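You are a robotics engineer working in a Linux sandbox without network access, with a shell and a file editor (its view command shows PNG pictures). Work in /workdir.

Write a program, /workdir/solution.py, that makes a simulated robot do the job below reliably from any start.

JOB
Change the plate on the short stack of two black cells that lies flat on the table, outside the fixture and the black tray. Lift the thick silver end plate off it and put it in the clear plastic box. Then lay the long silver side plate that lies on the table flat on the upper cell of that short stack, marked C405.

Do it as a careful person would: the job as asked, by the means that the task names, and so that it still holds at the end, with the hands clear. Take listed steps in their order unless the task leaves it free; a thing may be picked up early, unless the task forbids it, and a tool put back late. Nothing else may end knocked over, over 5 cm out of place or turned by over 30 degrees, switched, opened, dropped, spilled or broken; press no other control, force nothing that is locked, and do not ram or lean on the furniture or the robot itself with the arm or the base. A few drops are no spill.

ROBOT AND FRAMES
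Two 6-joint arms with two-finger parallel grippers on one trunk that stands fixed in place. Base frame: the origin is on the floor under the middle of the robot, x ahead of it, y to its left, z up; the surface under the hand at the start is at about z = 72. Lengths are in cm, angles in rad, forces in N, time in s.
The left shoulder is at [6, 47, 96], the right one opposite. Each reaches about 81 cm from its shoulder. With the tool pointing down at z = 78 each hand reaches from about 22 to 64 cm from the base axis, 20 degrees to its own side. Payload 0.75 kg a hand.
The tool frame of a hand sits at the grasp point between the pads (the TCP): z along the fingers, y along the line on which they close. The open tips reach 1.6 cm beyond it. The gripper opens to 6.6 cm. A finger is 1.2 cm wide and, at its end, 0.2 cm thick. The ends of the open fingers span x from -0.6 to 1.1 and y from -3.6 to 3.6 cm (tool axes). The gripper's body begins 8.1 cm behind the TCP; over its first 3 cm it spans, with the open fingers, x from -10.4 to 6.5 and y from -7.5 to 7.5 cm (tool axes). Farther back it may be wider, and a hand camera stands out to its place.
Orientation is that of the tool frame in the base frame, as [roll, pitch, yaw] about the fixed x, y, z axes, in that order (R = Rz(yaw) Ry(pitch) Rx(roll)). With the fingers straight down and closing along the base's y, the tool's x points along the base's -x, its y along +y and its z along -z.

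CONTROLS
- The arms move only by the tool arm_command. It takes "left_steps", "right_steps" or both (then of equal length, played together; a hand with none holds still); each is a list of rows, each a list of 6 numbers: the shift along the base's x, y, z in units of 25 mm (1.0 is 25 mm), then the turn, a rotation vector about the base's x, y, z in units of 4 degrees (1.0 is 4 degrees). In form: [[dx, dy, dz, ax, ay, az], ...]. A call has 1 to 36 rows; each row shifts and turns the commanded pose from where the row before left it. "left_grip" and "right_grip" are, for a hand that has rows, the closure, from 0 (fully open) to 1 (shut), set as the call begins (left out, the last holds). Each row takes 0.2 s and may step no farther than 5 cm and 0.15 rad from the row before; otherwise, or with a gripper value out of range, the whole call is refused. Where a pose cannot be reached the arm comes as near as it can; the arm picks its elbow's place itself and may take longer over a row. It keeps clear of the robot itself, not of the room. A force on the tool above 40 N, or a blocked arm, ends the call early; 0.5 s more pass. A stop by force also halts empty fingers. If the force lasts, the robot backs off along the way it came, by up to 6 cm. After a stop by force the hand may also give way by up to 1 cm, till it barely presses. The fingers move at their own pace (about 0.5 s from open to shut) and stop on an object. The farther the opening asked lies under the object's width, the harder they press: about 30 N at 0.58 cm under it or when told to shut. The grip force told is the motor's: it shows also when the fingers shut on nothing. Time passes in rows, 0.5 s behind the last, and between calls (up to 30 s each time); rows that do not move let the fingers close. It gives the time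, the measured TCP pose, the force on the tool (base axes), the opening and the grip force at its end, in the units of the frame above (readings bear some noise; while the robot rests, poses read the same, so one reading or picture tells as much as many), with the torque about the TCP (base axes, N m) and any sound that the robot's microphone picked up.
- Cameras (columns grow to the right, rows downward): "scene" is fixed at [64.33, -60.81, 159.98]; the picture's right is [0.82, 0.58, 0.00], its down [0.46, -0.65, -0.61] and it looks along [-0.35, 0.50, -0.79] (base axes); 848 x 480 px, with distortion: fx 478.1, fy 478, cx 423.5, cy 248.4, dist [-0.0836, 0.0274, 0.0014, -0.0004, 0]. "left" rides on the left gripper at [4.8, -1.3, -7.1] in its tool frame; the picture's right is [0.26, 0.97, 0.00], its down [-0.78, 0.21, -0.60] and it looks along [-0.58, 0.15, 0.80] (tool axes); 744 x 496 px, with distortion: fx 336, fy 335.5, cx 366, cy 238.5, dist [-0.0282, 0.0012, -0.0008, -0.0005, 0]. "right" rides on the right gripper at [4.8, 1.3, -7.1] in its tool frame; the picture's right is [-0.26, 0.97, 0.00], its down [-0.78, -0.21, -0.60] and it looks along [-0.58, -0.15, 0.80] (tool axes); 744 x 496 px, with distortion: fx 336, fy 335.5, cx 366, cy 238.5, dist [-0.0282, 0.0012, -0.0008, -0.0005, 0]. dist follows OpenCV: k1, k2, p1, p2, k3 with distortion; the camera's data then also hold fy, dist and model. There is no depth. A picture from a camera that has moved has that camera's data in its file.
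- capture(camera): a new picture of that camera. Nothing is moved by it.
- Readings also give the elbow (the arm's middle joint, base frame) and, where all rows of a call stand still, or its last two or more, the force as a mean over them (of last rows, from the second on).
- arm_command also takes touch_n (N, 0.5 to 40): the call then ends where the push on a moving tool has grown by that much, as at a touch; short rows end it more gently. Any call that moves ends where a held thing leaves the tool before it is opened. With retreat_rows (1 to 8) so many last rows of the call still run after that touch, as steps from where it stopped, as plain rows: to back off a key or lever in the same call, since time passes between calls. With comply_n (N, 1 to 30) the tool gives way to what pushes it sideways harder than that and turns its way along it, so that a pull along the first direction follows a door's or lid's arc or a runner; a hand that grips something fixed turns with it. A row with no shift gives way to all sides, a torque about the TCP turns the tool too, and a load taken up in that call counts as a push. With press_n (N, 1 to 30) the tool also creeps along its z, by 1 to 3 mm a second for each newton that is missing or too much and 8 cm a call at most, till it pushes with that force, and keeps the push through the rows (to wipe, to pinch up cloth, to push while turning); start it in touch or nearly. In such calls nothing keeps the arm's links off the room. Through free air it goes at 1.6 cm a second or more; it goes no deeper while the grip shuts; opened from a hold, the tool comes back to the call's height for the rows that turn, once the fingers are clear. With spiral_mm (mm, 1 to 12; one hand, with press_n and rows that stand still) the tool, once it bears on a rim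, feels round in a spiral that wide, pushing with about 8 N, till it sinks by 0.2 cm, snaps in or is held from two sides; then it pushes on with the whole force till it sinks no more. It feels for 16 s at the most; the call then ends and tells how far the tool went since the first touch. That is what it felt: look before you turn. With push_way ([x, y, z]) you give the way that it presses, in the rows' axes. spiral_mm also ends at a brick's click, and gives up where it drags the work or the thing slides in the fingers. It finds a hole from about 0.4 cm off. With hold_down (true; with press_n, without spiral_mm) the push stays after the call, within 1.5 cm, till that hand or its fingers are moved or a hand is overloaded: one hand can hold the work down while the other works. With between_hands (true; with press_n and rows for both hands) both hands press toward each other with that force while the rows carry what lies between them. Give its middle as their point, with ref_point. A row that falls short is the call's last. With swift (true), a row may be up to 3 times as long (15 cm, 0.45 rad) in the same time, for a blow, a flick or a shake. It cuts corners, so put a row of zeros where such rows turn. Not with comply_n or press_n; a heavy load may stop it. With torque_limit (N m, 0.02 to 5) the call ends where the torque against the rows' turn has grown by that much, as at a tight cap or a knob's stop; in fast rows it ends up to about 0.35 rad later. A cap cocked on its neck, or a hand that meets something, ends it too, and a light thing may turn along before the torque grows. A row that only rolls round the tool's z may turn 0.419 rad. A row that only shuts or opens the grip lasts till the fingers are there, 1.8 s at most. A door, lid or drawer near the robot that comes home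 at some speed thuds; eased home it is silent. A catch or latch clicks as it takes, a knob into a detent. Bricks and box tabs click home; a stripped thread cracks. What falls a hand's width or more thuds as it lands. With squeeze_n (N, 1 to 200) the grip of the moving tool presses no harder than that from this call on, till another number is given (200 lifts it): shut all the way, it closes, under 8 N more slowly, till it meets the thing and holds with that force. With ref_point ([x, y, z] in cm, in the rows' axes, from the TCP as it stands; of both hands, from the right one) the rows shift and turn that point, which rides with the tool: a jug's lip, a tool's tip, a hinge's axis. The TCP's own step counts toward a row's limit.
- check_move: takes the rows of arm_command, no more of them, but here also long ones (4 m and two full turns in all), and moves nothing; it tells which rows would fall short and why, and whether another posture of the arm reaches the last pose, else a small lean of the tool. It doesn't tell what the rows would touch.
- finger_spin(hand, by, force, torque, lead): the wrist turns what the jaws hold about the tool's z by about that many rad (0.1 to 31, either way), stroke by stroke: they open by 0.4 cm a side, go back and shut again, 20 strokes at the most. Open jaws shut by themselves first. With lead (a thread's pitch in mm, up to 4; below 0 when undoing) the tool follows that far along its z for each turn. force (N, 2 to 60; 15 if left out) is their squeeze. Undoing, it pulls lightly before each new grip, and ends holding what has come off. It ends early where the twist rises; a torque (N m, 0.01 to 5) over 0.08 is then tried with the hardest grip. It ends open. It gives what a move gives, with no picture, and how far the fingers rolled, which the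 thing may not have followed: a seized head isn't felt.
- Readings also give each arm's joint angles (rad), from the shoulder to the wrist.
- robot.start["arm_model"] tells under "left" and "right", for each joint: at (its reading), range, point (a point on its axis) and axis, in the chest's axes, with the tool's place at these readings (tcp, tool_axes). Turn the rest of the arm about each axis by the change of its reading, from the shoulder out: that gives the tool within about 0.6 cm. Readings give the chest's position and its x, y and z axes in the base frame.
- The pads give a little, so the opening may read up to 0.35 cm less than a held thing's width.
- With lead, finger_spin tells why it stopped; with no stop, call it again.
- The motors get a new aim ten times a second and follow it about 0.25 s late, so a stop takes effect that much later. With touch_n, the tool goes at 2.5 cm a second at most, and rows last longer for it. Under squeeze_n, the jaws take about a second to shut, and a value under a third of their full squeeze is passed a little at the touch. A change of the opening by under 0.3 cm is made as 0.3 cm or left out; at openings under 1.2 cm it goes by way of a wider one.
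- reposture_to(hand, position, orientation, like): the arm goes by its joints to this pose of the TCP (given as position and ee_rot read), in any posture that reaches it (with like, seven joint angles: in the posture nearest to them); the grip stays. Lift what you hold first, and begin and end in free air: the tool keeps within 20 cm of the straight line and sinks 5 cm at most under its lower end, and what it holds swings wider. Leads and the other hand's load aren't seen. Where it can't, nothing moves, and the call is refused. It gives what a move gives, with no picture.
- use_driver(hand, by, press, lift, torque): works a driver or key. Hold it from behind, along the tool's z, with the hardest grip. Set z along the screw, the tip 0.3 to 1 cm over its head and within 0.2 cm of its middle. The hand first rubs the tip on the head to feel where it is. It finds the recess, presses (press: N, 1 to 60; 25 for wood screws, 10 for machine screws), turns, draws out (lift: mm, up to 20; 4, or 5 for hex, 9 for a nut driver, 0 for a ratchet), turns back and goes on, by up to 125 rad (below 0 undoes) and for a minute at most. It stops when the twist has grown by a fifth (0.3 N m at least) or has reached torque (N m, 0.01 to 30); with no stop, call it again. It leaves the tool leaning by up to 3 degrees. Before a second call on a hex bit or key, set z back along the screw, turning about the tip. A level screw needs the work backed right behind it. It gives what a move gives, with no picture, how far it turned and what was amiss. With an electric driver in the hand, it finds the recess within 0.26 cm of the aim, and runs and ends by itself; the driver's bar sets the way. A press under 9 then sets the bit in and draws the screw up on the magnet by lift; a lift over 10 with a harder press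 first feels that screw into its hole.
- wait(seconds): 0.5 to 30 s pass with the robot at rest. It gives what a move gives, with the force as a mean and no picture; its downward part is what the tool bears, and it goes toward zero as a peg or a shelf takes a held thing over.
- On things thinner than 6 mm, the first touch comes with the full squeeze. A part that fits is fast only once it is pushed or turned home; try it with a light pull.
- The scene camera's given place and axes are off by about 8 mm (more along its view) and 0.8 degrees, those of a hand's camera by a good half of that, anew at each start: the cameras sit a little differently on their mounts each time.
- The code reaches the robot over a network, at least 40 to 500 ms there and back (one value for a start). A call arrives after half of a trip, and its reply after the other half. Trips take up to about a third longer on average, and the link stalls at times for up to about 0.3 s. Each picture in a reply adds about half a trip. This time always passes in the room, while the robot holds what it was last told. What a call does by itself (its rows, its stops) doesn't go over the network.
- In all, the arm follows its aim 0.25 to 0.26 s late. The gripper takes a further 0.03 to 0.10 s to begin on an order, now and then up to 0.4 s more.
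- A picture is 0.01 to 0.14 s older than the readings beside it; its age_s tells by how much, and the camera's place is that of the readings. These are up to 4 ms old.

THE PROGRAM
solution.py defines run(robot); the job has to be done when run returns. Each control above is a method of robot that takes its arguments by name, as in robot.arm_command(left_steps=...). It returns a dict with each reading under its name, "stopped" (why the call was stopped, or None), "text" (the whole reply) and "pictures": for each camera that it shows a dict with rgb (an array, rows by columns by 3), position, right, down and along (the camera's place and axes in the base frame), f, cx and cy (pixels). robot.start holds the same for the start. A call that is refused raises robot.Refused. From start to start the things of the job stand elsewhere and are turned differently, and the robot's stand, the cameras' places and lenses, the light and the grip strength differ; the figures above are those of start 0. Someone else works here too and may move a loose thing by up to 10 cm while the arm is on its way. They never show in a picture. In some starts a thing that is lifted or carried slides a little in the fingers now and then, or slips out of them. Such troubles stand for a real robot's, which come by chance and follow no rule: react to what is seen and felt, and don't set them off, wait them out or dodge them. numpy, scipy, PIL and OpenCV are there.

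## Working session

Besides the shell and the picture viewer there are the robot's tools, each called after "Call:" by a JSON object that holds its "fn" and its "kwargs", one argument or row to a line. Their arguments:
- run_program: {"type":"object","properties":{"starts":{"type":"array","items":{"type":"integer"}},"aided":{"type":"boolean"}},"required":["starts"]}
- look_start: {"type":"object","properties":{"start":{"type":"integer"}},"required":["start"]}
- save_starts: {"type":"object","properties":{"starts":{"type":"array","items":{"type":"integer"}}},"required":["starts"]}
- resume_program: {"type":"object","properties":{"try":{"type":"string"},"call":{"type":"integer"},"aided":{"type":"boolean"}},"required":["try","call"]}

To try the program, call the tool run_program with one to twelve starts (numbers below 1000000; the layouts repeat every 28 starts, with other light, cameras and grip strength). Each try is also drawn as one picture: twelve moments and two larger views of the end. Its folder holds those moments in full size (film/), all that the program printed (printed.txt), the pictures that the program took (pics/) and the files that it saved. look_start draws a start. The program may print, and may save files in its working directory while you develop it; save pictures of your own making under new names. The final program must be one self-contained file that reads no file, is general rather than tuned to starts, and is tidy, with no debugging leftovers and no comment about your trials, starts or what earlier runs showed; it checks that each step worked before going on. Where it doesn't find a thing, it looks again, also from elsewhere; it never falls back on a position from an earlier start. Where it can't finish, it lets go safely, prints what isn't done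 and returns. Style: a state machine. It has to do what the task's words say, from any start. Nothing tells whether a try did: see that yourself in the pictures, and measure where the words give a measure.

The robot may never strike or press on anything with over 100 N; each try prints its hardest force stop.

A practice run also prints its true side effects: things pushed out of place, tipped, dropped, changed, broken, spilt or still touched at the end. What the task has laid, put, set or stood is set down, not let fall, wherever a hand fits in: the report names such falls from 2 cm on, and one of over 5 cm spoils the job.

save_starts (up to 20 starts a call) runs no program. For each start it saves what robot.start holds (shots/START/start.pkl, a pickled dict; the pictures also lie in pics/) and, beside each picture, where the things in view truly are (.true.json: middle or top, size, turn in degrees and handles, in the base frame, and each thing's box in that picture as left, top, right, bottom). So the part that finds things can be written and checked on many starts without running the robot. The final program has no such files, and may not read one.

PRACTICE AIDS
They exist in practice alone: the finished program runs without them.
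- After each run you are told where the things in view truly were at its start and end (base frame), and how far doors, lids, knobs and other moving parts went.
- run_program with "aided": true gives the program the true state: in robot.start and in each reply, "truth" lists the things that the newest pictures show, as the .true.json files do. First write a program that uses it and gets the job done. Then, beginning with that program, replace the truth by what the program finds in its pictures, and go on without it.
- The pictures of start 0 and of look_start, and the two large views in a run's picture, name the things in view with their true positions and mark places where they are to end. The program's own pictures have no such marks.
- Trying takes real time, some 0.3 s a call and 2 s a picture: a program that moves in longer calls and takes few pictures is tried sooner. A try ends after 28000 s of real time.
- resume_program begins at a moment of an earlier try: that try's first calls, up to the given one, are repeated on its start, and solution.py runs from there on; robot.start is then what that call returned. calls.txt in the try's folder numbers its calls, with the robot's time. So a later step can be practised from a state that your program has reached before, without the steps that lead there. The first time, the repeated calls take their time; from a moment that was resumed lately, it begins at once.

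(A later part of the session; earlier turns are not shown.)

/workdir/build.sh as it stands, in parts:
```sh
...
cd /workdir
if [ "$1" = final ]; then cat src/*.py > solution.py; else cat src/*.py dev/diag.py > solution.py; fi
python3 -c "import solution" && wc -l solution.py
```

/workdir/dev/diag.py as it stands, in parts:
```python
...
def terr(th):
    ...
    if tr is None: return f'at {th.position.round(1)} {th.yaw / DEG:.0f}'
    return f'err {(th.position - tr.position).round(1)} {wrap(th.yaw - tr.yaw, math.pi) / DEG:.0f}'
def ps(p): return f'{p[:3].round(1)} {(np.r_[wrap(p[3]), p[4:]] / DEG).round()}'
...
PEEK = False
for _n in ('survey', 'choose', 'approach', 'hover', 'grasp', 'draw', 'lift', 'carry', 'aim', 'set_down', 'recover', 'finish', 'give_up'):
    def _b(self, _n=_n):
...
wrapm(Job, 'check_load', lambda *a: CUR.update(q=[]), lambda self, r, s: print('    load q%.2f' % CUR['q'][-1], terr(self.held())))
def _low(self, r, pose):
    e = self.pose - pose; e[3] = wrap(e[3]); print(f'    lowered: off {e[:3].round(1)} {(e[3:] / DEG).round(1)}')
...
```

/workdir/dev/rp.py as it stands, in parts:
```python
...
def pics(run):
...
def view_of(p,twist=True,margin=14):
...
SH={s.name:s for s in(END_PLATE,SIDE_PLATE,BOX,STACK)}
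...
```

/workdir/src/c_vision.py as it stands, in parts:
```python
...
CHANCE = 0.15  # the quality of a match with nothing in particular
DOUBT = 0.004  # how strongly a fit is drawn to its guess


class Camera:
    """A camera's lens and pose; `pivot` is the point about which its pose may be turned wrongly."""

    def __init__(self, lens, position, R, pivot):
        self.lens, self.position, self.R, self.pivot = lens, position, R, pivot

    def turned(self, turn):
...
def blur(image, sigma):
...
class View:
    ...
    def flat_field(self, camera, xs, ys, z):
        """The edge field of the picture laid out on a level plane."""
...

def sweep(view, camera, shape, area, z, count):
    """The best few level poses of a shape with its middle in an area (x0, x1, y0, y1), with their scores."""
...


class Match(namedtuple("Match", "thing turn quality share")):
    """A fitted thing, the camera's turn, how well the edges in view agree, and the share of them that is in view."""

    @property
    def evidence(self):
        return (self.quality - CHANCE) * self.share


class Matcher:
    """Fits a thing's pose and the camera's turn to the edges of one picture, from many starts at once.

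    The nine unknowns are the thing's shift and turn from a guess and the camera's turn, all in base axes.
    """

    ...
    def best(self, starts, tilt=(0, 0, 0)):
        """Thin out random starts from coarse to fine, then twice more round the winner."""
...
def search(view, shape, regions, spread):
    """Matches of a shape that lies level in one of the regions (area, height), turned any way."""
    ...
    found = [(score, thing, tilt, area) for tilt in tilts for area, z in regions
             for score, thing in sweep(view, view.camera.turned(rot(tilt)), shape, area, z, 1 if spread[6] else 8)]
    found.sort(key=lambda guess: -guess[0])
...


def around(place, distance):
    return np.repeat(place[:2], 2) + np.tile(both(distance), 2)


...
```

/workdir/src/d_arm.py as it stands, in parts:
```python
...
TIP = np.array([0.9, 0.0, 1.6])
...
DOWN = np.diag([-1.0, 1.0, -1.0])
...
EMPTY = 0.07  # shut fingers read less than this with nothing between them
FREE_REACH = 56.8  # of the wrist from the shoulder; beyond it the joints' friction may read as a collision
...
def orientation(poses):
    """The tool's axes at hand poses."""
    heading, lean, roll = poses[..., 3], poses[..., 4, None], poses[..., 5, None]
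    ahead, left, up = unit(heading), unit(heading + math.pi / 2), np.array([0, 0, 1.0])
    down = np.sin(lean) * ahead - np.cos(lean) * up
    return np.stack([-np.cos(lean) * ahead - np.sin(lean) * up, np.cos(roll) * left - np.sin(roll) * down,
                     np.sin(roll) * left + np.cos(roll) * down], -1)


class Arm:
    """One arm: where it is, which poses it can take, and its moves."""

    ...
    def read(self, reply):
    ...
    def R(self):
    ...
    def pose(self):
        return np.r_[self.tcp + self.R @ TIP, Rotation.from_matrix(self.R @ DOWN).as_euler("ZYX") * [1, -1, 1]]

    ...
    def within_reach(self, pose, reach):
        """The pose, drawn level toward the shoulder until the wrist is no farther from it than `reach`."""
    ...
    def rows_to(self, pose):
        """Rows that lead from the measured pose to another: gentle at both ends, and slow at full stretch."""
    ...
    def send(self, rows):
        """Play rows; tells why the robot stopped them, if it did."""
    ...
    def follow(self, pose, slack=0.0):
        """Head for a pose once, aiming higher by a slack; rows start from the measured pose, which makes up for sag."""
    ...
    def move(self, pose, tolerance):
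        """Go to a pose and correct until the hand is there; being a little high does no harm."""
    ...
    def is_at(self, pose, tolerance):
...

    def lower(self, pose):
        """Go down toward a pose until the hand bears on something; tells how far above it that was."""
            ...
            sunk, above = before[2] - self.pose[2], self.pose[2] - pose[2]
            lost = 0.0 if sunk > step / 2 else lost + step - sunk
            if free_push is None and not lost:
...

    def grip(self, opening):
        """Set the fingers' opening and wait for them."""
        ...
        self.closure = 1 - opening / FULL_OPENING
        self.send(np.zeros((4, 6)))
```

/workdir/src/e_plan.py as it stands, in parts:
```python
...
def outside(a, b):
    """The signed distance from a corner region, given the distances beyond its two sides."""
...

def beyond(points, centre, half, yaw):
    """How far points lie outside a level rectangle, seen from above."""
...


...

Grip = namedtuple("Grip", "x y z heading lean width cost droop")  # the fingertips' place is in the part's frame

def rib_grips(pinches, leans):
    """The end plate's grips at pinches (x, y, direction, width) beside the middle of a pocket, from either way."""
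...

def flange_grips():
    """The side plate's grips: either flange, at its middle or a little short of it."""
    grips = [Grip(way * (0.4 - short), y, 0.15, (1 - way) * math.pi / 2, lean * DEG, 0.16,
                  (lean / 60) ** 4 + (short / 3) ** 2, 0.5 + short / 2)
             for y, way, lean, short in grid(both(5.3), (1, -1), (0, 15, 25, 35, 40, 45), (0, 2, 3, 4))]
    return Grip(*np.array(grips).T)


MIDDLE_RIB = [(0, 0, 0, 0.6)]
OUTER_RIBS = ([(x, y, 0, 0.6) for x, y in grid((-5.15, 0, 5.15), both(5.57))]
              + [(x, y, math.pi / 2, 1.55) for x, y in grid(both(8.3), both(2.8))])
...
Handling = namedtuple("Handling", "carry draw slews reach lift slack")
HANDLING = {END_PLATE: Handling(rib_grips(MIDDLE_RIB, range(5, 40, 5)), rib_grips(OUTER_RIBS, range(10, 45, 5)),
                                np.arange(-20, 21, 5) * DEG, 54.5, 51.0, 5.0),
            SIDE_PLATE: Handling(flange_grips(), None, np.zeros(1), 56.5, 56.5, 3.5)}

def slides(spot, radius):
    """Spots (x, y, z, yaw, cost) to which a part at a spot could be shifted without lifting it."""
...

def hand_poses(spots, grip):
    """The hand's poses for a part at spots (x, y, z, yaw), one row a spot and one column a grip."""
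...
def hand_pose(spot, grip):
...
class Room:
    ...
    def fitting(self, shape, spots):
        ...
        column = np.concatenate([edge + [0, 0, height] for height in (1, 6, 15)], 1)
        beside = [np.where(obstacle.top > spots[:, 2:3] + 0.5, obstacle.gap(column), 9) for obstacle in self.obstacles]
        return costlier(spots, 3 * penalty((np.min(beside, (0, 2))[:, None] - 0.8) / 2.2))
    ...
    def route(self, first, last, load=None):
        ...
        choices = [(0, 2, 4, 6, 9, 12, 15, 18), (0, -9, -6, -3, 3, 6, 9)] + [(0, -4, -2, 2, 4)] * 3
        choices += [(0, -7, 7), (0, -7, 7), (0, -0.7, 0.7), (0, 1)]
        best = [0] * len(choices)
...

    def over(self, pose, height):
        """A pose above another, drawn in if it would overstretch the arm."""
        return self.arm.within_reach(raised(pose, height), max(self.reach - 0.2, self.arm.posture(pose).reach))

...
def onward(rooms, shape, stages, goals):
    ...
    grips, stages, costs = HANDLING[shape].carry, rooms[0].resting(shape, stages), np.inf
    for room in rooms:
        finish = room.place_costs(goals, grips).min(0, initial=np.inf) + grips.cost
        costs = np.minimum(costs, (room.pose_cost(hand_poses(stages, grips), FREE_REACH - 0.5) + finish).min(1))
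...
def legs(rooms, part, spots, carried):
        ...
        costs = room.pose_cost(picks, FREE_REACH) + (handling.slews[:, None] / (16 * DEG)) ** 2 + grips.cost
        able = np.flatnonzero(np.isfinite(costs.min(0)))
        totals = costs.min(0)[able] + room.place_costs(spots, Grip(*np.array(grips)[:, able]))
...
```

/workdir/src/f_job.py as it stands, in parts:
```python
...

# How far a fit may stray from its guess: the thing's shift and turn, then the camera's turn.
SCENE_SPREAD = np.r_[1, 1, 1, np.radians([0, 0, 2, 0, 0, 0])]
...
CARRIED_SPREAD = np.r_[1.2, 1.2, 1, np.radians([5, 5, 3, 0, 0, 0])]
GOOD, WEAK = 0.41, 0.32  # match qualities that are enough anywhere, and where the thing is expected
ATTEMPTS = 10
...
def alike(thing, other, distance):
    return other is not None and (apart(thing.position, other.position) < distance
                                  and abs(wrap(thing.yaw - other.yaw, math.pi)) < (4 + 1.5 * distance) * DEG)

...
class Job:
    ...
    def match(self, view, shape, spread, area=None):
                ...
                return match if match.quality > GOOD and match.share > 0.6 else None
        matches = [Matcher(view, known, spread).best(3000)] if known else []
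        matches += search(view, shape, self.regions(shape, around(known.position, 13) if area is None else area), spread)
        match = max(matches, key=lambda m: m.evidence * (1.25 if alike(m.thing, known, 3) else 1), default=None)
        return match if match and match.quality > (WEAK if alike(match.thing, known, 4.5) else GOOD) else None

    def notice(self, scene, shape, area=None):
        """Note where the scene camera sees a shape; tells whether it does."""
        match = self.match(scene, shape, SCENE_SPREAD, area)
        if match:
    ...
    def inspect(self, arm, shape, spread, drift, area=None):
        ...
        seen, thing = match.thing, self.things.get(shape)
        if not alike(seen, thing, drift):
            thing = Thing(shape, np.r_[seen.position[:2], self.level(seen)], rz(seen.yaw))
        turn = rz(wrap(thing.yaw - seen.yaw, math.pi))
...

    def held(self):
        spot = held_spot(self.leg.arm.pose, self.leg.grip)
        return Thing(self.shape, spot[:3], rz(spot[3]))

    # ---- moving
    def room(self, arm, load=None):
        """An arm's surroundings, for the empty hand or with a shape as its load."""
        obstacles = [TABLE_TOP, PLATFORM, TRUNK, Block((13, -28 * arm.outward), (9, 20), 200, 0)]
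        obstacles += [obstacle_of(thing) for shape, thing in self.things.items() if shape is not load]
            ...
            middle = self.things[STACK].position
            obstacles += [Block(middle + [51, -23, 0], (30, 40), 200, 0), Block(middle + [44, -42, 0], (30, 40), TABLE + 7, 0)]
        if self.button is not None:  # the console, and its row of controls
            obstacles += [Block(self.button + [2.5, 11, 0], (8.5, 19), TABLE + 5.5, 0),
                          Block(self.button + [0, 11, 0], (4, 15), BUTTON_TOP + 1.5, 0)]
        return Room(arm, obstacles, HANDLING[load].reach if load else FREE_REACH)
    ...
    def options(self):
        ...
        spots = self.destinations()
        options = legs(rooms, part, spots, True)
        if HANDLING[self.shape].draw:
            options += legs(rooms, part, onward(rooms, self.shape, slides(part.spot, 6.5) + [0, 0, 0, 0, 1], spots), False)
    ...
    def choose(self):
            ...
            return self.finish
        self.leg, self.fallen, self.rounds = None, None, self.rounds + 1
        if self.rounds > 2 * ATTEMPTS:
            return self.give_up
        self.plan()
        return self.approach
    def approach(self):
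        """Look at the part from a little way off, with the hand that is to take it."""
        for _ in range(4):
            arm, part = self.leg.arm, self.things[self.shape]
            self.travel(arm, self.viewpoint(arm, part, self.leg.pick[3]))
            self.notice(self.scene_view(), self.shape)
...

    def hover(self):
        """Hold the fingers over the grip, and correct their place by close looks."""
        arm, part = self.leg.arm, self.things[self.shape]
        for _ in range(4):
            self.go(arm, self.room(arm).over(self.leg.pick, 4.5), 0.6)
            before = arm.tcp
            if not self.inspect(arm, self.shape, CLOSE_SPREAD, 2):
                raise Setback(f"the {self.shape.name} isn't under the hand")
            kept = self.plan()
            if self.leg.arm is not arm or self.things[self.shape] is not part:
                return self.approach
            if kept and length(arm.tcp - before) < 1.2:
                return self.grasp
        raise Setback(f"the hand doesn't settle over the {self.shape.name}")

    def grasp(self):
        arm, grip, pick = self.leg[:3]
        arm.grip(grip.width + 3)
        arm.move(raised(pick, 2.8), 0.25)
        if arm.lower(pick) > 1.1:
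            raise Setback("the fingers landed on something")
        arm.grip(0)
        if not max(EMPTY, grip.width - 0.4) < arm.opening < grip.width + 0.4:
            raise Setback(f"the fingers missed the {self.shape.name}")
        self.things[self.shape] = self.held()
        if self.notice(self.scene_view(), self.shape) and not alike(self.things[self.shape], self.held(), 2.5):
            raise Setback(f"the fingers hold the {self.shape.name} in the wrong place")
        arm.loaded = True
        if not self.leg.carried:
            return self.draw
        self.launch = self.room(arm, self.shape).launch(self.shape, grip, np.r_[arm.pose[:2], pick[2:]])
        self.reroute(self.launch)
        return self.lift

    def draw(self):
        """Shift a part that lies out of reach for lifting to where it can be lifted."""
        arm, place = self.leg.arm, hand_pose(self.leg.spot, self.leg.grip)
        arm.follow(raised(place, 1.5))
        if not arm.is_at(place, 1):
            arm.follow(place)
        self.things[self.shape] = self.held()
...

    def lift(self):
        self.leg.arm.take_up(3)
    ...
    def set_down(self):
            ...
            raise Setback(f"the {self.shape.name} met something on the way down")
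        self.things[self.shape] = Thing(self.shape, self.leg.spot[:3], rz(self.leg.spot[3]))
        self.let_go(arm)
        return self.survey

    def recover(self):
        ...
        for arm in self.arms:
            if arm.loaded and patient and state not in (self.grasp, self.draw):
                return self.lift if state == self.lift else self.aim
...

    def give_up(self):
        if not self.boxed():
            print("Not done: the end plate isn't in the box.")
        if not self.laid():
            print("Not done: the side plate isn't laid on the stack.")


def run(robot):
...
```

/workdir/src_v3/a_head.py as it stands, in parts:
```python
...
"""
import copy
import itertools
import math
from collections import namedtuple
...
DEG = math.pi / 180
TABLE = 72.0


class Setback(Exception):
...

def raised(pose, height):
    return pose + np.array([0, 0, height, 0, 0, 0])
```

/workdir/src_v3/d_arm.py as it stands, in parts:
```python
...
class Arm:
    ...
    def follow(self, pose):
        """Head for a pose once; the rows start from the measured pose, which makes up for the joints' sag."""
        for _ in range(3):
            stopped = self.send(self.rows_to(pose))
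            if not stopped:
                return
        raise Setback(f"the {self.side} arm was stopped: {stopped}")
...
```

View /workdir/tmp_a.png

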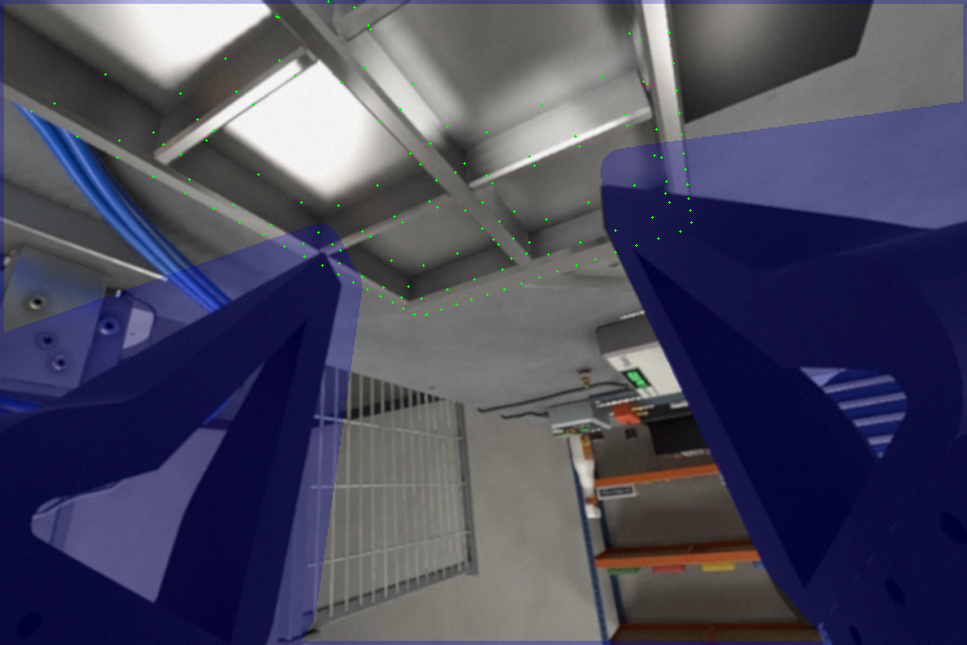

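```bash
cd /workdir && cp -r src src_v4 && python3 - <<'E'
def edit(p, pairs):
    s=open(p).read()
    for a,b in pairs:
        if isinstance(a,tuple):
            i=s.index(a[0]); j=s.index(a[1],i); s=s[:i]+b+s[j:]
        else:
            assert s.count(a)==1,(p,a,s.count(a)); s=s.replace(a,b)
    open(p,'w').write(s)
edit('src/a_head.py',[
('TABLE = 72.0\n','TABLE = 72.0\nUP = np.array([0, 0, 1.0])\n'),
('''def raised(pose, height):
    return pose + np.array([0, 0, height, 0, 0, 0])
''','''def raised(pose, height, up=UP):
    return pose + np.r_[height * up, 0, 0, 0]
''')])
edit('src/b_shapes.py',[
('''    @property
    def spot(self):''','''    @property
    def normal(self):
        return self.R[:, 2]

    @property
    def leaning(self):
        return self.normal[2] < math.cos(12 * DEG)

    @property
    def spot(self):''')])
edit('src/c_vision.py',[
(('def sweep(','class Match('),'''def level_lies(shape, z):
    return [Thing(shape, z * UP, rz(yaw)) for yaw in np.arange(0, 180, 3) * DEG]


def leaning_lies(shape):
    """A shape tilted and turned in all ways, with its lowest corner on the table."""
    steps = np.arange(-60, 61, 12) * DEG
    tilts = [rot(tilt) for tilt in grid(steps, steps, [0]) if 0.1 < length(tilt) < 1.1]
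    return [Thing(shape, (TABLE - (shape.corners @ tilt[2]).min()) * UP, rz(yaw) @ tilt)
            for tilt in tilts for yaw in np.arange(0, 180, 5) * DEG]


def sweep(view, camera, lies, area, count):
    """The best few places in an area (x0, x1, y0, y1) for a thing in one of these lies, with their scores."""
    cell, shape = 0.5, lies[0].shape
    pad = math.ceil(length(shape.size) / 2 / cell) + 2
    nx, ny = round((area[1] - area[0]) / cell) + 1, round((area[3] - area[2]) / cell) + 1
    xs = area[0] + (np.arange(2 * (nx + 2 * pad)) / 2 - pad) * cell
    ys = area[2] + (np.arange(2 * (ny + 2 * pad)) / 2 - pad) * cell
    middle = np.array([area[0] + area[1], area[2] + area[3], 0]) / 2

    @functools.cache
    def layer(height):
        return blur(view.flat_field(camera, xs, ys, 0.75 * height), 1.3)[::2, ::2]

    @functools.cache
    def response(height, angle):
        return layer(height) @ np.float32([-math.cos(angle * math.pi / 12), -math.sin(angle * math.pi / 12)])

    scores = np.zeros((len(lies), ny, nx), np.float32)
    for lie, score in zip(lies, scores):
        ray = middle + lie.position - camera.position
        points, tangents = shape.seen_from(-ray @ lie.R)
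        points, tangents = lie.world(points[tangents[:, 2] == 0]), tangents[tangents[:, 2] == 0] @ lie.R.T
        ways = tangents - ray * tangents[:, 2:] / ray[2]
        angles = np.round(np.arctan2(ways[:, 1], ways[:, 0]) * 24 / math.pi) % 24
        for i, j, height, angle in np.c_[points[:, :2] / cell + pad, points[:, 2] / 0.75, angles].round().astype(int).tolist():
            score += response(height, angle)[j:j + ny, i:i + nx]
        score /= len(points)
    axes, found = np.array([lie.R[:, 0] for lie in lies]), []
    for _ in range(count):
        k, j, i = np.unravel_index(scores.argmax(), scores.shape)
        found.append((scores[k, j, i], Thing(shape, lies[k].position + [area[0] + i * cell, area[2] + j * cell, 0], lies[k].R)))
        scores[abs(axes @ axes[k]) > math.cos(20 * DEG), max(0, j - 3):j + 4, max(0, i - 3):i + 4] = -1
    return found


'''),
('sweep(view, view.camera.turned(rot(tilt)), shape, area, z, 1 if spread[6] else 8)]','sweep(view, view.camera.turned(rot(tilt)), level_lies(shape, z), area, 1 if spread[6] else 8)]'),
('''def around(place, distance):''','''def search_leaning(view, shape, area):
    """Matches of a shape that stands on the table in an area and leans on something."""
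    matches = [Matcher(view, thing, LEANING_SPREAD).best(600) for _, thing in sweep(view, view.camera, leaning_lies(shape), area, 12)]
    return [match for match in matches if match.thing.leaning]


def around(place, distance):'''),
('''DOUBT = 0.004  # how strongly a fit is drawn to its guess
''','''DOUBT = 0.004  # how strongly a fit is drawn to its guess

# How far a fit may stray from its guess: the thing's shift and turn, then the camera's turn.
SCENE_SPREAD = np.r_[1, 1, 1, np.radians([0, 0, 2, 0, 0, 0])]
AFAR_SPREAD = np.r_[1.5, 1.5, 0.7, np.radians([0, 0, 4, 3.5, 3.5, 0])]
CLOSE_SPREAD = np.r_[0.7, 0.7, 0.5, np.radians([0, 0, 2, 1.5, 1.5, 0])]
CARRIED_SPREAD = np.r_[1.2, 1.2, 1, np.radians([5, 5, 3, 0, 0, 0])]
LEANING_SPREAD = np.r_[1, 1, 1, np.radians([5, 5, 3, 0, 0, 0])]
''')])
edit('src/a_head.py',[('import copy\n','import copy\nimport functools\n')])
edit('src/d_arm.py',[
("ahead, left, up = unit(heading), unit(heading + math.pi / 2), np.array([0, 0, 1.0])\n    down = np.sin(lean) * ahead - np.cos(lean) * up\n    return np.stack([-np.cos(lean) * ahead - np.sin(lean) * up,",
 "ahead, left = unit(heading), unit(heading + math.pi / 2)\n    down = np.sin(lean) * ahead - np.cos(lean) * UP\n    return np.stack([-np.cos(lean) * ahead - np.sin(lean) * UP,"),
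('''class Arm:
''','''def pose_of(tips, R):
    """The hand poses with these fingertips and tool axes."""
    angles = Rotation.from_matrix((R @ DOWN).reshape(-1, 3, 3)).as_euler("ZYX") * [1, -1, 1]
    return np.concatenate([tips, angles.reshape(tips.shape)], -1)


class Arm:
'''),
('''np.r_[self.tcp + self.R @ TIP, Rotation.from_matrix(self.R @ DOWN).as_euler("ZYX") * [1, -1, 1]]''','pose_of(self.tcp + self.R @ TIP, self.R)'),
(('    def lower(self, pose):','            lost = 0.0 if sunk'),'''    def lower(self, pose, up=UP):
        """Go down toward a pose until the hand bears on something; tells how far above it that was."""
        free_push, lost, above = None, 0.0, (self.pose - pose)[:3] @ up
        for _ in range(24):
            step = np.clip(above - 1.5, 0.6, 2.5)
            start = self.pose if free_push is not None and lost else raised(pose, above, up)
            stopped = self.send(self.rows_to(raised(start, -step, up)))
            sunk = above - (self.pose - pose)[:3] @ up
            above -= sunk
'''),
('''        self.send(np.zeros((4, 6)))
''','''        for _ in range(3):
            if not self.send(np.zeros((4, 6))):  # a stop halts the fingers
                return
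''')])
edit('src/e_plan.py',[
(('def beyond(','Grip = namedtuple'),'''def beyond(points, half):
    """How far points lie outside a rectangle round the origin, seen from above."""
    return outside(abs(points[..., 0]) - half[0], abs(points[..., 1]) - half[1])


class Block(namedtuple("Block", "top half R", defaults=[np.eye(3)])):
    """A solid that reaches down from its top, of which the middle and the half size are given."""

    def gap(self, points):
        local = (points - self.top) @ self.R
        return outside(beyond(local, self.half), local[..., 2])


class Walls(Block):
    """The sloping walls and the rim of the box."""

    def gap(self, points):
        local = (points - self.top) @ self.R
        depth = -local[..., 2]
        out = beyond(local, self.half - 5.35) - np.interp(depth, [0, 16], [4.1, 2.3])
        return outside(np.maximum(-out, out - np.interp(depth, [1.7, 3.2], [1.2, 0.15])), -depth)


def obstacle_of(thing):
    return (Walls if thing.shape is BOX else Block)(thing.world(thing.shape.size * UP), thing.shape.size / 2, thing.R)


TABLE_TOP = Block((0, 0, TABLE), (200, 200))
PLATFORM = Block((0, 0, 83.5), (19, 62))
TRUNK = Block((-3, 0, 200), (5, 5))

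'''),
('''def flange_grips():
    """The side plate's grips: either flange, at its middle or a little short of it."""''','''def flange_grips(shorts):
    """The side plate's grips: either flange, at these distances short of its middle."""'''),
('(0, 15, 25, 35, 40, 45), (0, 2, 3, 4))]','(0, 15, 25, 35, 40, 45), shorts)]'),
('(lean / 60) ** 4 + (short / 3) ** 2, 0.5 + short / 2)','(lean / 60) ** 4 + min((short / 3) ** 2, 2), 0.5 + short / 2)'),
(('HANDLING = {','def slides('),'''HANDLING = {END_PLATE: Handling(rib_grips(MIDDLE_RIB, range(5, 40, 5)), rib_grips(MIDDLE_RIB + OUTER_RIBS, range(10, 45, 5)),
                                np.arange(-10, 11, 5) * DEG, 54.5, 51.0, 5.0),
            SIDE_PLATE: Handling(flange_grips((0, 2, 3, 4)), flange_grips(range(-12, 13, 3)), np.zeros(1), 56.5, 56.5, 3.5)}


'''),
('''def hand_poses(spots, grip):''','''def downhill(part):
    """Spots on the table to which a leaning part could be drawn off its support."""
    far, veer, turn = grid(range(2, 19), np.arange(-75, 76, 15) * DEG, (-0.3, 0, 0.3)).T
    places = part.position + far[:, None] * unit(math.atan2(part.normal[1], part.normal[0]) + veer)
    return np.c_[places[:, :2], TABLE + 0 * far, part.yaw + turn, far / 8 + veer ** 2 + 3 * turn ** 2]


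def hand_poses(spots, grip):'''),
('obstacle.top > spots','obstacle.top[2] > spots'),
('(0, -0.7, 0.7), (0, 1)]','(0, -0.7, 0.7), (0, 1) if load is None else (0,)]'),
('''    def over(self, pose, height):''','''    def over(self, pose, height, up=UP):'''),
('within_reach(raised(pose, height), max(self.reach - 0.2','within_reach(raised(pose, height, up), max(self.reach - 0.2'),
(('    for room in rooms:\n        picks =','        able = np.flatnonzero'),'''    local = hand_poses(np.zeros((1, 4)), grips) + handling.slews[:, None, None] * np.eye(6)[3]
    picks = pose_of(part.world(local[..., :3]), part.R @ orientation(local))
    tips = [picks[..., :3] + side * (grips.width[:, None] / 2 + 1.7) * orientation(picks)[..., 1] for side in (1, -1)]
    for room in rooms:
        costs = room.pose_cost(picks, FREE_REACH) + (handling.slews[:, None] / (12 * DEG)) ** 2 + grips.cost
        costs += 6 * np.clip(-room.gap(np.array(tips)), 0, 1).sum(0)
''')])
edit('src/f_job.py',[
(('# How far a fit may stray','GOOD, WEAK'),''),
('''    return other is not None and (apart(thing.position, other.position) < distance
                                  and abs(wrap(thing.yaw - other.yaw, math.pi)) < (4 + 1.5 * distance) * DEG)''',
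'''    return (other is not None and thing.leaning == other.leaning and apart(thing.position, other.position) < distance
            and abs(wrap(thing.yaw - other.yaw, math.pi)) < (4 + 1.5 * distance) * DEG)'''),
(('        matches = [Matcher(view, known, spread).best(3000)]','        match = max(matches'),'''        area = around(known.position, 13) if area is None else area
        matches = [Matcher(view, known, LEANING_SPREAD if known.leaning else spread).best(3000)] if known else []
        matches += search(view, shape, self.regions(shape, area), spread)
        if spread is AFAR_SPREAD and shape in HANDLING and self.failures:
            matches += [m._replace(quality=0.9 * m.quality) for m in search_leaning(view, shape, area)]
'''),
('''        match = max(matches, key=lambda m: m.evidence * (1.25 if alike(m.thing, known, 3) else 1), default=None)
''','''        match = max(matches, key=lambda m: m.evidence * (1.25 if alike(m.thing, known, 3) else 1), default=None)
'''),
('''        """Note where the scene camera sees a shape; tells whether it does."""
''','''        """Note where the scene camera sees a shape lie level; tells whether it does."""
        if shape in self.things and self.things[shape].leaning:
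            return False
'''),
('''        if not alike(seen, thing, drift):
            thing =''','''        if seen.leaning:
            self.things[shape] = seen
            return True
        if not alike(seen, thing, drift):
            thing ='''),
("Block((13, -28 * arm.outward), (9, 20), 200, 0)","Block((13, -28 * arm.outward, 200), (9, 20))"),
("[Block(middle + [51, -23, 0], (30, 40), 200, 0), Block(middle + [44, -42, 0], (30, 40), TABLE + 7, 0)]","[Block(middle + [51, -23, 130], (30, 40)), Block(middle + [44, -42, 7], (30, 40))]"),
('''[Block(self.button + [2.5, 11, 0], (8.5, 19), TABLE + 5.5, 0),
                          Block(self.button + [0, 11, 0], (4, 15), BUTTON_TOP + 1.5, 0)]''','[Block(self.button + [2.5, 11, -2.5], (8.5, 19)), Block(self.button + [0, 11, 1.5], (4, 15))]'),
('''        options = legs(rooms, part, spots, True)
        if HANDLING[self.shape].draw:''','''        if part.leaning:
            return legs(rooms, part, onward(rooms, self.shape, downhill(part), spots), False)
        options = legs(rooms, part, spots, True)
        if self.shape is END_PLATE:'''),
('''        self.leg, self.fallen, self.rounds = None, None, self.rounds + 1
        if self.rounds > 2 * ATTEMPTS:
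            return self.give_up
''','''        self.leg = self.fallen = None
'''),
('''        for _ in range(4):
            arm, part = self.leg.arm, self.things[self.shape]
            self.travel''','''        self.rounds += 1
        if self.rounds > 3 * ATTEMPTS:
            return self.give_up
        for _ in range(4):
            arm, part = self.leg.arm, self.things[self.shape]
            self.travel'''),
(('    def hover(self):','    def lift(self):'),'''    def hover(self):
        """Hold the fingers over the grip, and correct their place by close looks."""
        arm = self.leg.arm
        for _ in range(4):
            part = self.things[self.shape]
            self.go(arm, self.room(arm).over(self.leg.pick, 4.5, part.normal), 0.6)
            way = part.position - arm.tcp
            if not self.inspect(arm, self.shape, CLOSE_SPREAD, 3.5):
                raise Setback(f"the {self.shape.name} isn't under the hand")
            kept = self.plan()
            if self.leg.arm is not arm or not alike(part, self.things[self.shape], 3):
                return self.approach
            if kept and length(self.things[self.shape].position - arm.tcp - way) < 1.2:
                return self.grasp
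        raise Setback(f"the hand doesn't settle over the {self.shape.name}")

    def grasp(self):
        (arm, grip, pick), part = self.leg[:3], self.things[self.shape]
        arm.grip(grip.width + 3)
        arm.move(raised(pick, 2.8, part.normal), 0.25)
        above = arm.lower(pick, part.normal)
        if above > 1.1:
            raise Setback("the fingers landed on something")
        arm.grip(0)
        if not max(EMPTY, grip.width - 0.4) < arm.opening < grip.width + 0.4:
            raise Setback(f"the fingers missed the {self.shape.name}")
        self.leg = self.leg._replace(grip=grip._replace(z=grip.z + above))
        if not part.leaning:
            self.things[self.shape] = self.held()
        if self.notice(self.scene_view(), self.shape) and not alike(self.things[self.shape], self.held(), 2.5):
            raise Setback(f"the fingers hold the {self.shape.name} in the wrong place")
        arm.loaded = True
        if not self.leg.carried:
            return self.flatten if part.leaning else self.draw
        self.launch = self.room(arm, self.shape).launch(self.shape, self.leg.grip, np.r_[arm.pose[:3], pick[3:]])
        self.reroute(self.launch)
        return self.lift

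    def flatten(self):
        """Draw a leaning part off its support and lay it on the table."""
        arm, place = self.leg.arm, hand_pose(self.leg.spot, self.leg.grip)
        arm.follow(np.r_[place[:2], arm.pose[2:]], 1.5)
        arm.follow(raised(place, 1.5))
        arm.lower(place)
        return self.release

    def draw(self):
        """Shift a part that lies out of reach for lifting to where it can be lifted."""
        arm, place = self.leg.arm, hand_pose(self.leg.spot, self.leg.grip)
        arm.follow(raised(place, 1.5))
        if not arm.is_at(place, 1):
            arm.follow(place)
        return self.release

'''),
('''        self.things[self.shape] = Thing(self.shape, self.leg.spot[:3], rz(self.leg.spot[3]))
        self.let_go(arm)
        return self.survey
''','''        return self.release

    def release(self):
        self.things[self.shape] = self.held(self.leg.spot[2])
        self.let_go(self.leg.arm)
        return self.survey
'''),
('''    def held(self):
        spot = held_spot(self.leg.arm.pose, self.leg.grip)
        return Thing(self.shape, spot[:3], rz(spot[3]))
''','''    def held(self, highest=np.inf):
        """The part as the hand holds it, or below that if it can't be so high."""
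        x, y, z, yaw = held_spot(self.leg.arm.pose, self.leg.grip)
        return Thing(self.shape, [x, y, min(z, highest)], rz(yaw))
'''),
('state not in (self.grasp, self.draw):','state in (self.lift, self.carry, self.aim, self.set_down):'),
('''                self.things[self.shape] = self.held()
                if self.held().position[2]''','''                self.things[self.shape] = self.held(STACK_TOP)
                if self.held().position[2]'''),
('''    def give_up(self):
''','''    def give_up(self):
        for arm in self.arms:
            with contextlib.suppress(Setback):
                if arm.closure > 0:
                    self.let_go(arm)
                self.park(arm)
'''),
])
edit('src/a_head.py',[('import copy\n','import contextlib\nimport copy\n')])
edit('dev/diag.py',[("'grasp', 'draw', 'lift'","'grasp', 'draw', 'flatten', 'lift'"),("def _low(self, r, pose):","def _low(self, r, pose, *a):"),
("{wrap(th.yaw - tr.yaw, math.pi) / DEG:.0f}'","{wrap(th.yaw - tr.yaw, math.pi) / DEG:.0f}' + (f' LEAN {math.acos(th.normal[2]) / DEG:.0f}' if th.leaning else '') + (f' true tilt {tr.raw.get(\"tilt\")}' if tr.raw.get('tilt') else '')")])
E
python3 --version; ./build.sh; cat dev/p1.py; grep -n "laid\|STACK_TOP" src/f_job.py
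```

```text
Python 3.13.15
1454 solution.py
exec(open('/workdir/dev/s1.py').read().split("if __name__")[0])
np.set_printoptions(suppress=True,precision=1,linewidth=250)
def show(job):
    l=job.leg; g=l.grip; room=job.room(l.arm,job.shape); pl=hand_pose(l.spot,g); la=room.launch(job.shape,g,l.pick) if l.carried else pl; part=job.things[job.shape]
    rt=room.carry_route(job.shape,g,la,l.spot) if l.carried else [pl]; sl=held_spot(la,g)-held_spot(l.pick,g)
    ref=job.things[BOX] if job.shape is END_PLATE and l.spot[2]==BOX_FLOOR else job.things[STACK]
    return f'{l.arm.side[0]} c{l.cost:.1f} g({g.x:.1f},{g.y:.1f}) l{g.lean/DEG:.0f} sw{wrap(l.pick[3]-g.heading-part.yaw)/DEG:.0f} sl({sl[0]:.0f},{sl[1]:.0f},{sl[3]/DEG:.0f}) h{wrap(l.pick[3])/DEG:.0f}>{wrap(pl[3])/DEG:.0f} {ref.shape.name[0]}{l.spot[:3]-ref.position} gap{room.hand_gap(np.array([l.pick,pl]))} r{l.arm.posture(np.array([l.pick,la,pl])).reach} z{max(q[2] for q in rt):.0f}'
if __name__=='__main__':
  which=[SH[sys.argv[1].replace('_',' ')]]
  for s in map(int,sys.argv[2:] or range(28)):
    d,T=shot(s); job=Job(Fake(d)); job.things=dict(T); job.button=T[STACK].position+[-2.9,49.8,8]
    for shape in which:
        t0=time.time(); out=f'{s:2d} {T[STACK].position[:2].round()}'; job.shape=shape
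        if shape is SIDE_PLATE: del job.things[END_PLATE]
        for k in range(3):
            job.leg=None
            try: job.plan()
            except Setback as e: out+=' NONE'; break
            out+=' | '+show(job); l=job.leg; job.things[shape]=Thing(shape,l.spot[:3],rz(l.spot[3]))
            if (job.boxed() if shape is END_PLATE else job.laid()): break
        print(out,"%.1fs"%(time.time()-t0),flush=True)
4:STACK_TOP = TABLE + STACK.size[2]
77:            regions.append((overlap(area, around(stack.position, 10) if stack else WORK_AREA), STACK_TOP))
84:        if thing.position[2] > (TABLE + STACK_TOP) / 2:
85:            return STACK_TOP
157:        beneath = shape is STACK and plate.position[2] == STACK_TOP
286:    def laid(self):
288:        return bool(plate and stack) and apart(plate.position, stack.position) < 2.2 and plate.position[2] == STACK_TOP
307:        self.shape = self.fallen or (END_PLATE if not self.boxed() else SIDE_PLATE if not self.laid() else None)
427:                self.things[self.shape] = self.held(STACK_TOP)
447:        if not self.laid():
448:            print("Not done: the side plate isn't laid on the stack.")
```

```bash
cd /workdir && cat > dev/l1.py <<'E'
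exec(open('/workdir/dev/rp.py').read())
ims=[]
for run,sh in (('024_start2',END_PLATE),('023_start5',SIDE_PLATE),('013_start1',END_PLATE)):
    n=0
    for p in pics(run):
        t=p['T'].get(sh)
        if p['cam']=='scene' or t is None or t.raw['tilt']<15 or n>=5: continue
        n+=1; v=view_of(p); th={SH[k]:Thing(SH[k],x[0],rz(x[1])) for k,x in p['things'].items()}
        t0=time.time(); ms=search_leaning(v,sh,around(np.array(t.raw['centre'])+[5,3,0],18)); t1=time.time()-t0
        m=max(ms,key=lambda m:m.evidence)
        lv=max(search(v,sh,[(around(np.array(t.raw['centre']),13),TABLE)],AFAR_SPREAD),key=lambda m:m.evidence,default=None)
        print(run,p['n'],p['cam'],p['state'],'q%.2f s%.2f'%(m.quality,m.share),'err',(m.thing.middle-t.raw['centre']).round(1),'tilt %.0f/%.0f'%(math.acos(m.thing.normal[2])/DEG,t.raw['tilt']),'%.0fs'%t1,'| level',lv and 'q%.2f s%.2f'%(lv.quality,lv.share),flush=True)
        ims.append(cv2.resize(draw(v,[(m.thing,v.camera,(0,255,0))]),None,fx=0.55,fy=0.55,interpolation=cv2.INTER_AREA))
while len(ims)%3: ims.append(ims[0]*0)
cv2.imwrite('/workdir/tmp_a.png',np.vstack([np.hstack(ims[i:i+3]) for i in range(0,len(ims),3)]))
E
python3 dev/l1.py
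```

```text
024_start2 13 left survey q0.76 s0.91 err [7.2 9.8 3. ] tilt 67/27 4s | level q0.34 s0.88
024_start2 14 right survey q0.76 s1.00 err [ 14.1 -11.3   0.1] tilt 75/27 4s | level q0.48 s0.61
024_start2 15 right survey q0.84 s1.00 err [23.4 -4.5  0.6] tilt 47/27 4s | level q0.49 s0.40
024_start2 16 left survey q0.79 s1.00 err [ 5.9 19.3  1.4] tilt 57/27 4s | level q0.22 s0.87
024_start2 18 left survey q0.66 s0.96 err [7.6 9.6 2.2] tilt 67/27 4s | level q0.31 s0.88
023_start5 51 left survey q0.59 s1.00 err [11.6  3.6  7.2] tilt 38/47 4s | level q0.33 s1.00
013_start1 18 right survey q0.76 s1.00 err [16.8  8.8  1.4] tilt 52/31 4s | level q0.52 s0.64
013_start1 20 right approach q0.55 s1.00 err [13.  -1.4  1.6] tilt 46/31 4s | level q0.54 s0.85
013_start1 23 right approach q0.48 s0.94 err [ 19.1 -10.4   0.8] tilt 92/31 4s | level q0.55 s0.78
013_start1 27 right approach q0.53 s0.98 err [25.  -6.1  2.9] tilt 86/31 4s | level q0.55 s0.76
013_start1 30 right approach q0.58 s0.83 err [6.5 3.6 3.6] tilt 46/31 4s | level q0.60 s0.74
```

```bash
cd /workdir && python3 dev/p1.py end_plate | sed 's/ gap\[[^]]*\]//g; s/ [bs]\[[^]]*\]//g' | cut -c1-230
```

```text
 0 [53. -8.] | r c2.8 g(-0.5,0.0) l30 sw-10 sl(-7,2,-50) h80>0 r[55.7 49.7 28.5] z95 0.6s
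 1 [58. -3.] | r c5.2 g(4.7,-5.6) l30 sw-5 sl(-5,-1,-35) h85>50 r[55.9 49.3 49.3] z82 | r c0.6 g(-0.5,0.0) l30 sw0 sl(-7,0,-10) h50>172 r[55.2 50.1 45.2] z95 0.9s
 2 [58. -3.] | l c9.3 g(-8.3,-1.9) l40 sw-10 sl(-5,2,-30) h-10>-40 r[55.4 52.5 52.5] z82 | r c2.1 g(-0.6,0.0) l35 sw0 sl(-9,0,-20) h50>-180 r[55.5 50.2 51.2] z95 0.6s
 3 [58.  2.] | l c7.4 g(-4.5,-5.6) l35 sw5 sl(-4,1,45) h-85>-40 r[55.5 50.2 50.2] z82 | l c3.6 g(0.6,0.0) l35 sw0 sl(-4,4,0) h-40>-90 r[54.9 49.4 42.9] z92 | r c0.0 g(-0.2,0.0) l20 sw0 sl(-4,-1,0) h90>0 r[52.8 49.9 41. ] z92 2.6s
 4 [53. -3.] | l c3.9 g(-8.3,-2.2) l35 sw0 sl(-5,2,-20) h0>-20 r[54.6 49.1 49.1] z82 | r c0.6 g(-0.5,0.0) l30 sw0 sl(-8,1,-20) h70>-180 r[55.1 50.  47.2] z95 0.7s
 5 [58. -3.] | r c5.9 g(-0.9,-5.6) l40 sw-10 sl(-5,-1,-40) h80>40 r[56.  52.5 52.5] z82 | r c0.4 g(-0.5,0.0) l30 sw0 sl(3,-10,-20) h40>-89 r[55.1 52.  41.6] z95 0.7s
 6 [58. -8.] | r c8.4 g(-6.0,-5.6) l40 sw-10 sl(-5,3,-10) h80>70 r[56.1 54.1 54.1] z82 | r c1.4 g(-0.5,0.0) l30 sw0 sl(-6,1,-30) h70>-180 r[55.1 50.2 49.7] z95 0.6s
 7 [53. -8.] | r c2.8 g(-0.5,0.0) l30 sw-10 sl(-7,2,-50) h80>0 r[55.8 49.7 28.4] z95 0.5s
 8 [53. -8.] | r c2.8 g(-0.5,0.0) l30 sw-10 sl(-7,2,-50) h80>0 r[55.8 49.7 28.5] z95 0.6s
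 9 [53. -3.] | l c3.9 g(-8.3,-2.2) l35 sw0 sl(-5,2,-20) h0>-20 r[54.6 49.1 49.1] z82 | r c0.6 g(-0.5,0.0) l30 sw0 sl(-8,1,-20) h70>-180 r[55.1 50.  47.2] z95 0.7s
10 [53. -3.] | l c3.9 g(-8.3,-2.2) l35 sw0 sl(-5,2,-20) h0>-20 r[54.6 49.1 49.1] z82 | r c0.6 g(-0.5,0.0) l30 sw0 sl(-8,1,-20) h70>-180 r[55.1 49.9 47.1] z95 0.7s
11 [48. -3.] | r c0.7 g(-0.5,0.0) l30 sw-5 sl(-3,-2,-30) h85>-10 r[55.3 49.5 28.3] z95 1.0s
12 [53. -3.] | r c2.7 g(4.9,-5.6) l20 sw0 sl(-2,-2,-30) h90>60 r[54.5 50.7 50.7] z82 | r c0.6 g(-0.5,0.0) l30 sw0 sl(-5,-1,-20) h60>0 r[54.1 49.4 25.6] z95 1.1s
13 [58. -8.] | r c8.4 g(-6.0,-5.6) l40 sw-10 sl(-5,3,-10) h80>70 r[56.1 54.1 54.1] z82 | r c1.4 g(-0.5,0.0) l30 sw0 sl(-6,1,-30) h70>-180 r[55.1 50.2 49.7] z95 0.8s
14 [48. -3.] | r c1.0 g(-0.5,0.0) l30 sw-5 sl(-4,-2,-20) h85>1 r[55.3 49.3 25.2] z95 1.0s
15 [53. -3.] | l c3.9 g(-8.3,-2.2) l35 sw0 sl(-5,2,-20) h0>-20 r[54.6 49.  49. ] z82 | r c0.6 g(-0.5,0.0) l30 sw0 sl(-8,1,-20) h70>-180 r[55.1 50.  47.2] z95 0.7s
16 [58. -3.] | l c9.3 g(-8.3,-1.9) l40 sw-10 sl(-5,2,-30) h-10>-40 r[55.4 52.4 52.4] z82 | r c2.1 g(-0.6,0.0) l35 sw0 sl(-9,1,0) h50>-180 r[55.6 50.2 51.2] z95 0.7s
17 [53. -3.] | r c4.0 g(-0.6,-5.6) l35 sw0 sl(-3,-1,-20) h90>70 r[54.5 50.7 50.7] z82 | r c1.6 g(-0.5,0.0) l30 sw0 sl(-6,0,-30) h70>-176 r[54.7 49.6 47.6] z95 1.0s
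18 [53. -3.] | l c3.9 g(-8.3,-2.2) l35 sw0 sl(-5,2,-20) h0>-20 r[54.6 49.1 49.1] z82 | r c0.6 g(-0.5,0.0) l30 sw0 sl(-8,1,-20) h70>-180 r[55.1 50.  47.2] z95 0.7s
19 [58.  2.] | l c7.5 g(-4.5,-5.6) l35 sw5 sl(-4,1,45) h-85>-40 r[55.5 50.2 50.2] z82 | l c3.6 g(0.6,0.0) l35 sw0 sl(-4,4,0) h-40>-90 r[54.9 49.4 42.9] z92 | r c0.0 g(-0.2,0.0) l20 sw0 sl(-4,-1,0) h90>0 r[52.8 49.9 41. ] z92 2.7s
20 [53. -3.] | l c3.8 g(-8.3,-2.2) l35 sw0 sl(-5,2,-20) h0>-20 r[54.6 49.1 49.1] z82 | r c0.6 g(-0.5,0.0) l30 sw0 sl(-7,0,-20) h70>179 r[55.1 49.8 51.6] z95 0.8s
21 [53. -8.] | r c2.8 g(-0.5,0.0) l30 sw-10 sl(-7,2,-50) h80>0 r[55.7 49.6 28.5] z95 0.6s
22 [58. -8.] | r c4.4 g(-0.6,-5.6) l35 sw-5 sl(-4,-1,-25) h85>60 r[55.  50.5 50.5] z82 | r c1.5 g(-0.5,0.0) l30 sw0 sl(-5,0,-20) h60>176 r[54.2 49.6 47.8] z95 1.1s
23 [53. -8.] | r c2.1 g(-0.5,0.0) l30 sw-10 sl(-3,-3,-30) h80>-3 r[55.8 49.3 24.2] z95 0.9s
24 [58. -3.] | l c8.7 g(-8.3,-1.9) l40 sw-10 sl(-5,1,-20) h-10>-30 r[55.4 51.9 51.9] z82 | r c3.7 g(-0.6,0.0) l35 sw0 sl(-6,-1,-10) h60>105 r[55.4 50.  48. ] z85 | r c0.0 g(-0.0,0.0) l10 sw0 sl(-2,-3,-10) h105>9 r[52.8 48.9 39.3] 
25 [58.  2.] | l c7.0 g(-8.3,-2.2) l35 sw0 sl(-6,2,20) h0>20 r[54.4 51.3 51.3] z82 | l c3.5 g(0.6,0.0) l35 sw0 sl(-3,3,20) h-70>0 r[55.  49.5 50.3] z87 | r c0.0 g(0.0,0.0) l10 sw0 sl(-2,-3,10) h0>175 r[53.4 49.3 47.7] z95 1.8s
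26 [53. -8.] | r c2.8 g(-0.5,0.0) l30 sw-10 sl(-7,2,-50) h80>0 r[55.7 49.7 28.5] z95 0.5s
27 [48. -3.] | r c1.2 g(-0.5,0.0) l30 sw-5 sl(-5,-1,-10) h85>4 r[55.3 50.  26.4] z95 0.8s
```

```bash
cd /workdir && python3 - <<'E'
p='src/c_vision.py'; s=open(p).read()
i=s.index('def search_leaning'); j=s.index('def around(')
s=s[:i]+'''def search_leaning(view, shape, area):
    """Matches of a shape that stands on the table in an area and leans on something; none is seen edge on."""
    def faces(thing, place):
        sight = view.camera.position - place
        return thing.normal @ sight > 0.55 * length(sight)

    lies = [lie for lie in leaning_lies(shape) if faces(lie, middle_of(area) + lie.position)]
    guesses = [thing for _, thing in sweep(view, view.camera, lies, area, 40) if faces(thing, thing.position)]
    matches = [Matcher(view, thing, LEANING_SPREAD).best(600) for thing in guesses[:12]]
    return [match for match in matches if match.thing.leaning and faces(match.thing, match.thing.position)]


def middle_of(area):
    return np.array([area[0] + area[1], area[2] + area[3], 0]) / 2


'''+s[j:]
s=s.replace("    middle = np.array([area[0] + area[1], area[2] + area[3], 0]) / 2\n\n    @functools","\n    @functools").replace("ray = middle + lie.position","ray = middle_of(area) + lie.position")
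open(p,'w').write(s)
E
sed -i 's/m=max(ms,key=lambda m:m.evidence)/m=max(ms,key=lambda m:m.evidence,default=Match(t,0,0,0))/' dev/l1.py; python3 dev/l1.py
```

```text
024_start2 13 left survey q0.63 s0.60 err [-0.7 -3.8  2.3] tilt 25/27 3s | level q0.34 s0.88
024_start2 14 right survey q0.52 s0.64 err [ 4.4 -0.4 -1.2] tilt 22/27 3s | level q0.48 s0.61
024_start2 15 right survey q0.21 s0.94 err [ 18.6 -12.    2.1] tilt 47/27 2s | level q0.49 s0.40
024_start2 16 left survey q0.25 s1.00 err [22.2 -2.4 -3.9] tilt 44/27 2s | level q0.22 s0.87
024_start2 18 left survey q0.62 s0.60 err [-0.6 -3.9  2.2] tilt 26/27 3s | level q0.31 s0.88
023_start5 51 left survey q0.61 s1.00 err [-0.6  3.3 -1.1] tilt 43/47 2s | level q0.33 s1.00
013_start1 18 right survey q0.53 s0.69 err [ 1.2 -0.  -0.4] tilt 32/31 3s | level q0.52 s0.64
013_start1 20 right approach q0.60 s0.84 err [-3.2  0.1 -3.7] tilt 19/31 3s | level q0.54 s0.85
013_start1 23 right approach q0.60 s0.77 err [-5.5  0.7 -4.5] tilt 13/31 3s | level q0.55 s0.78
013_start1 27 right approach q0.62 s0.75 err [-5.2  1.  -4.6] tilt 13/31 3s | level q0.55 s0.76
013_start1 30 right approach q0.59 s0.77 err [-5.9  0.6 -5.1] tilt 17/31 3s | level q0.60 s0.74
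```

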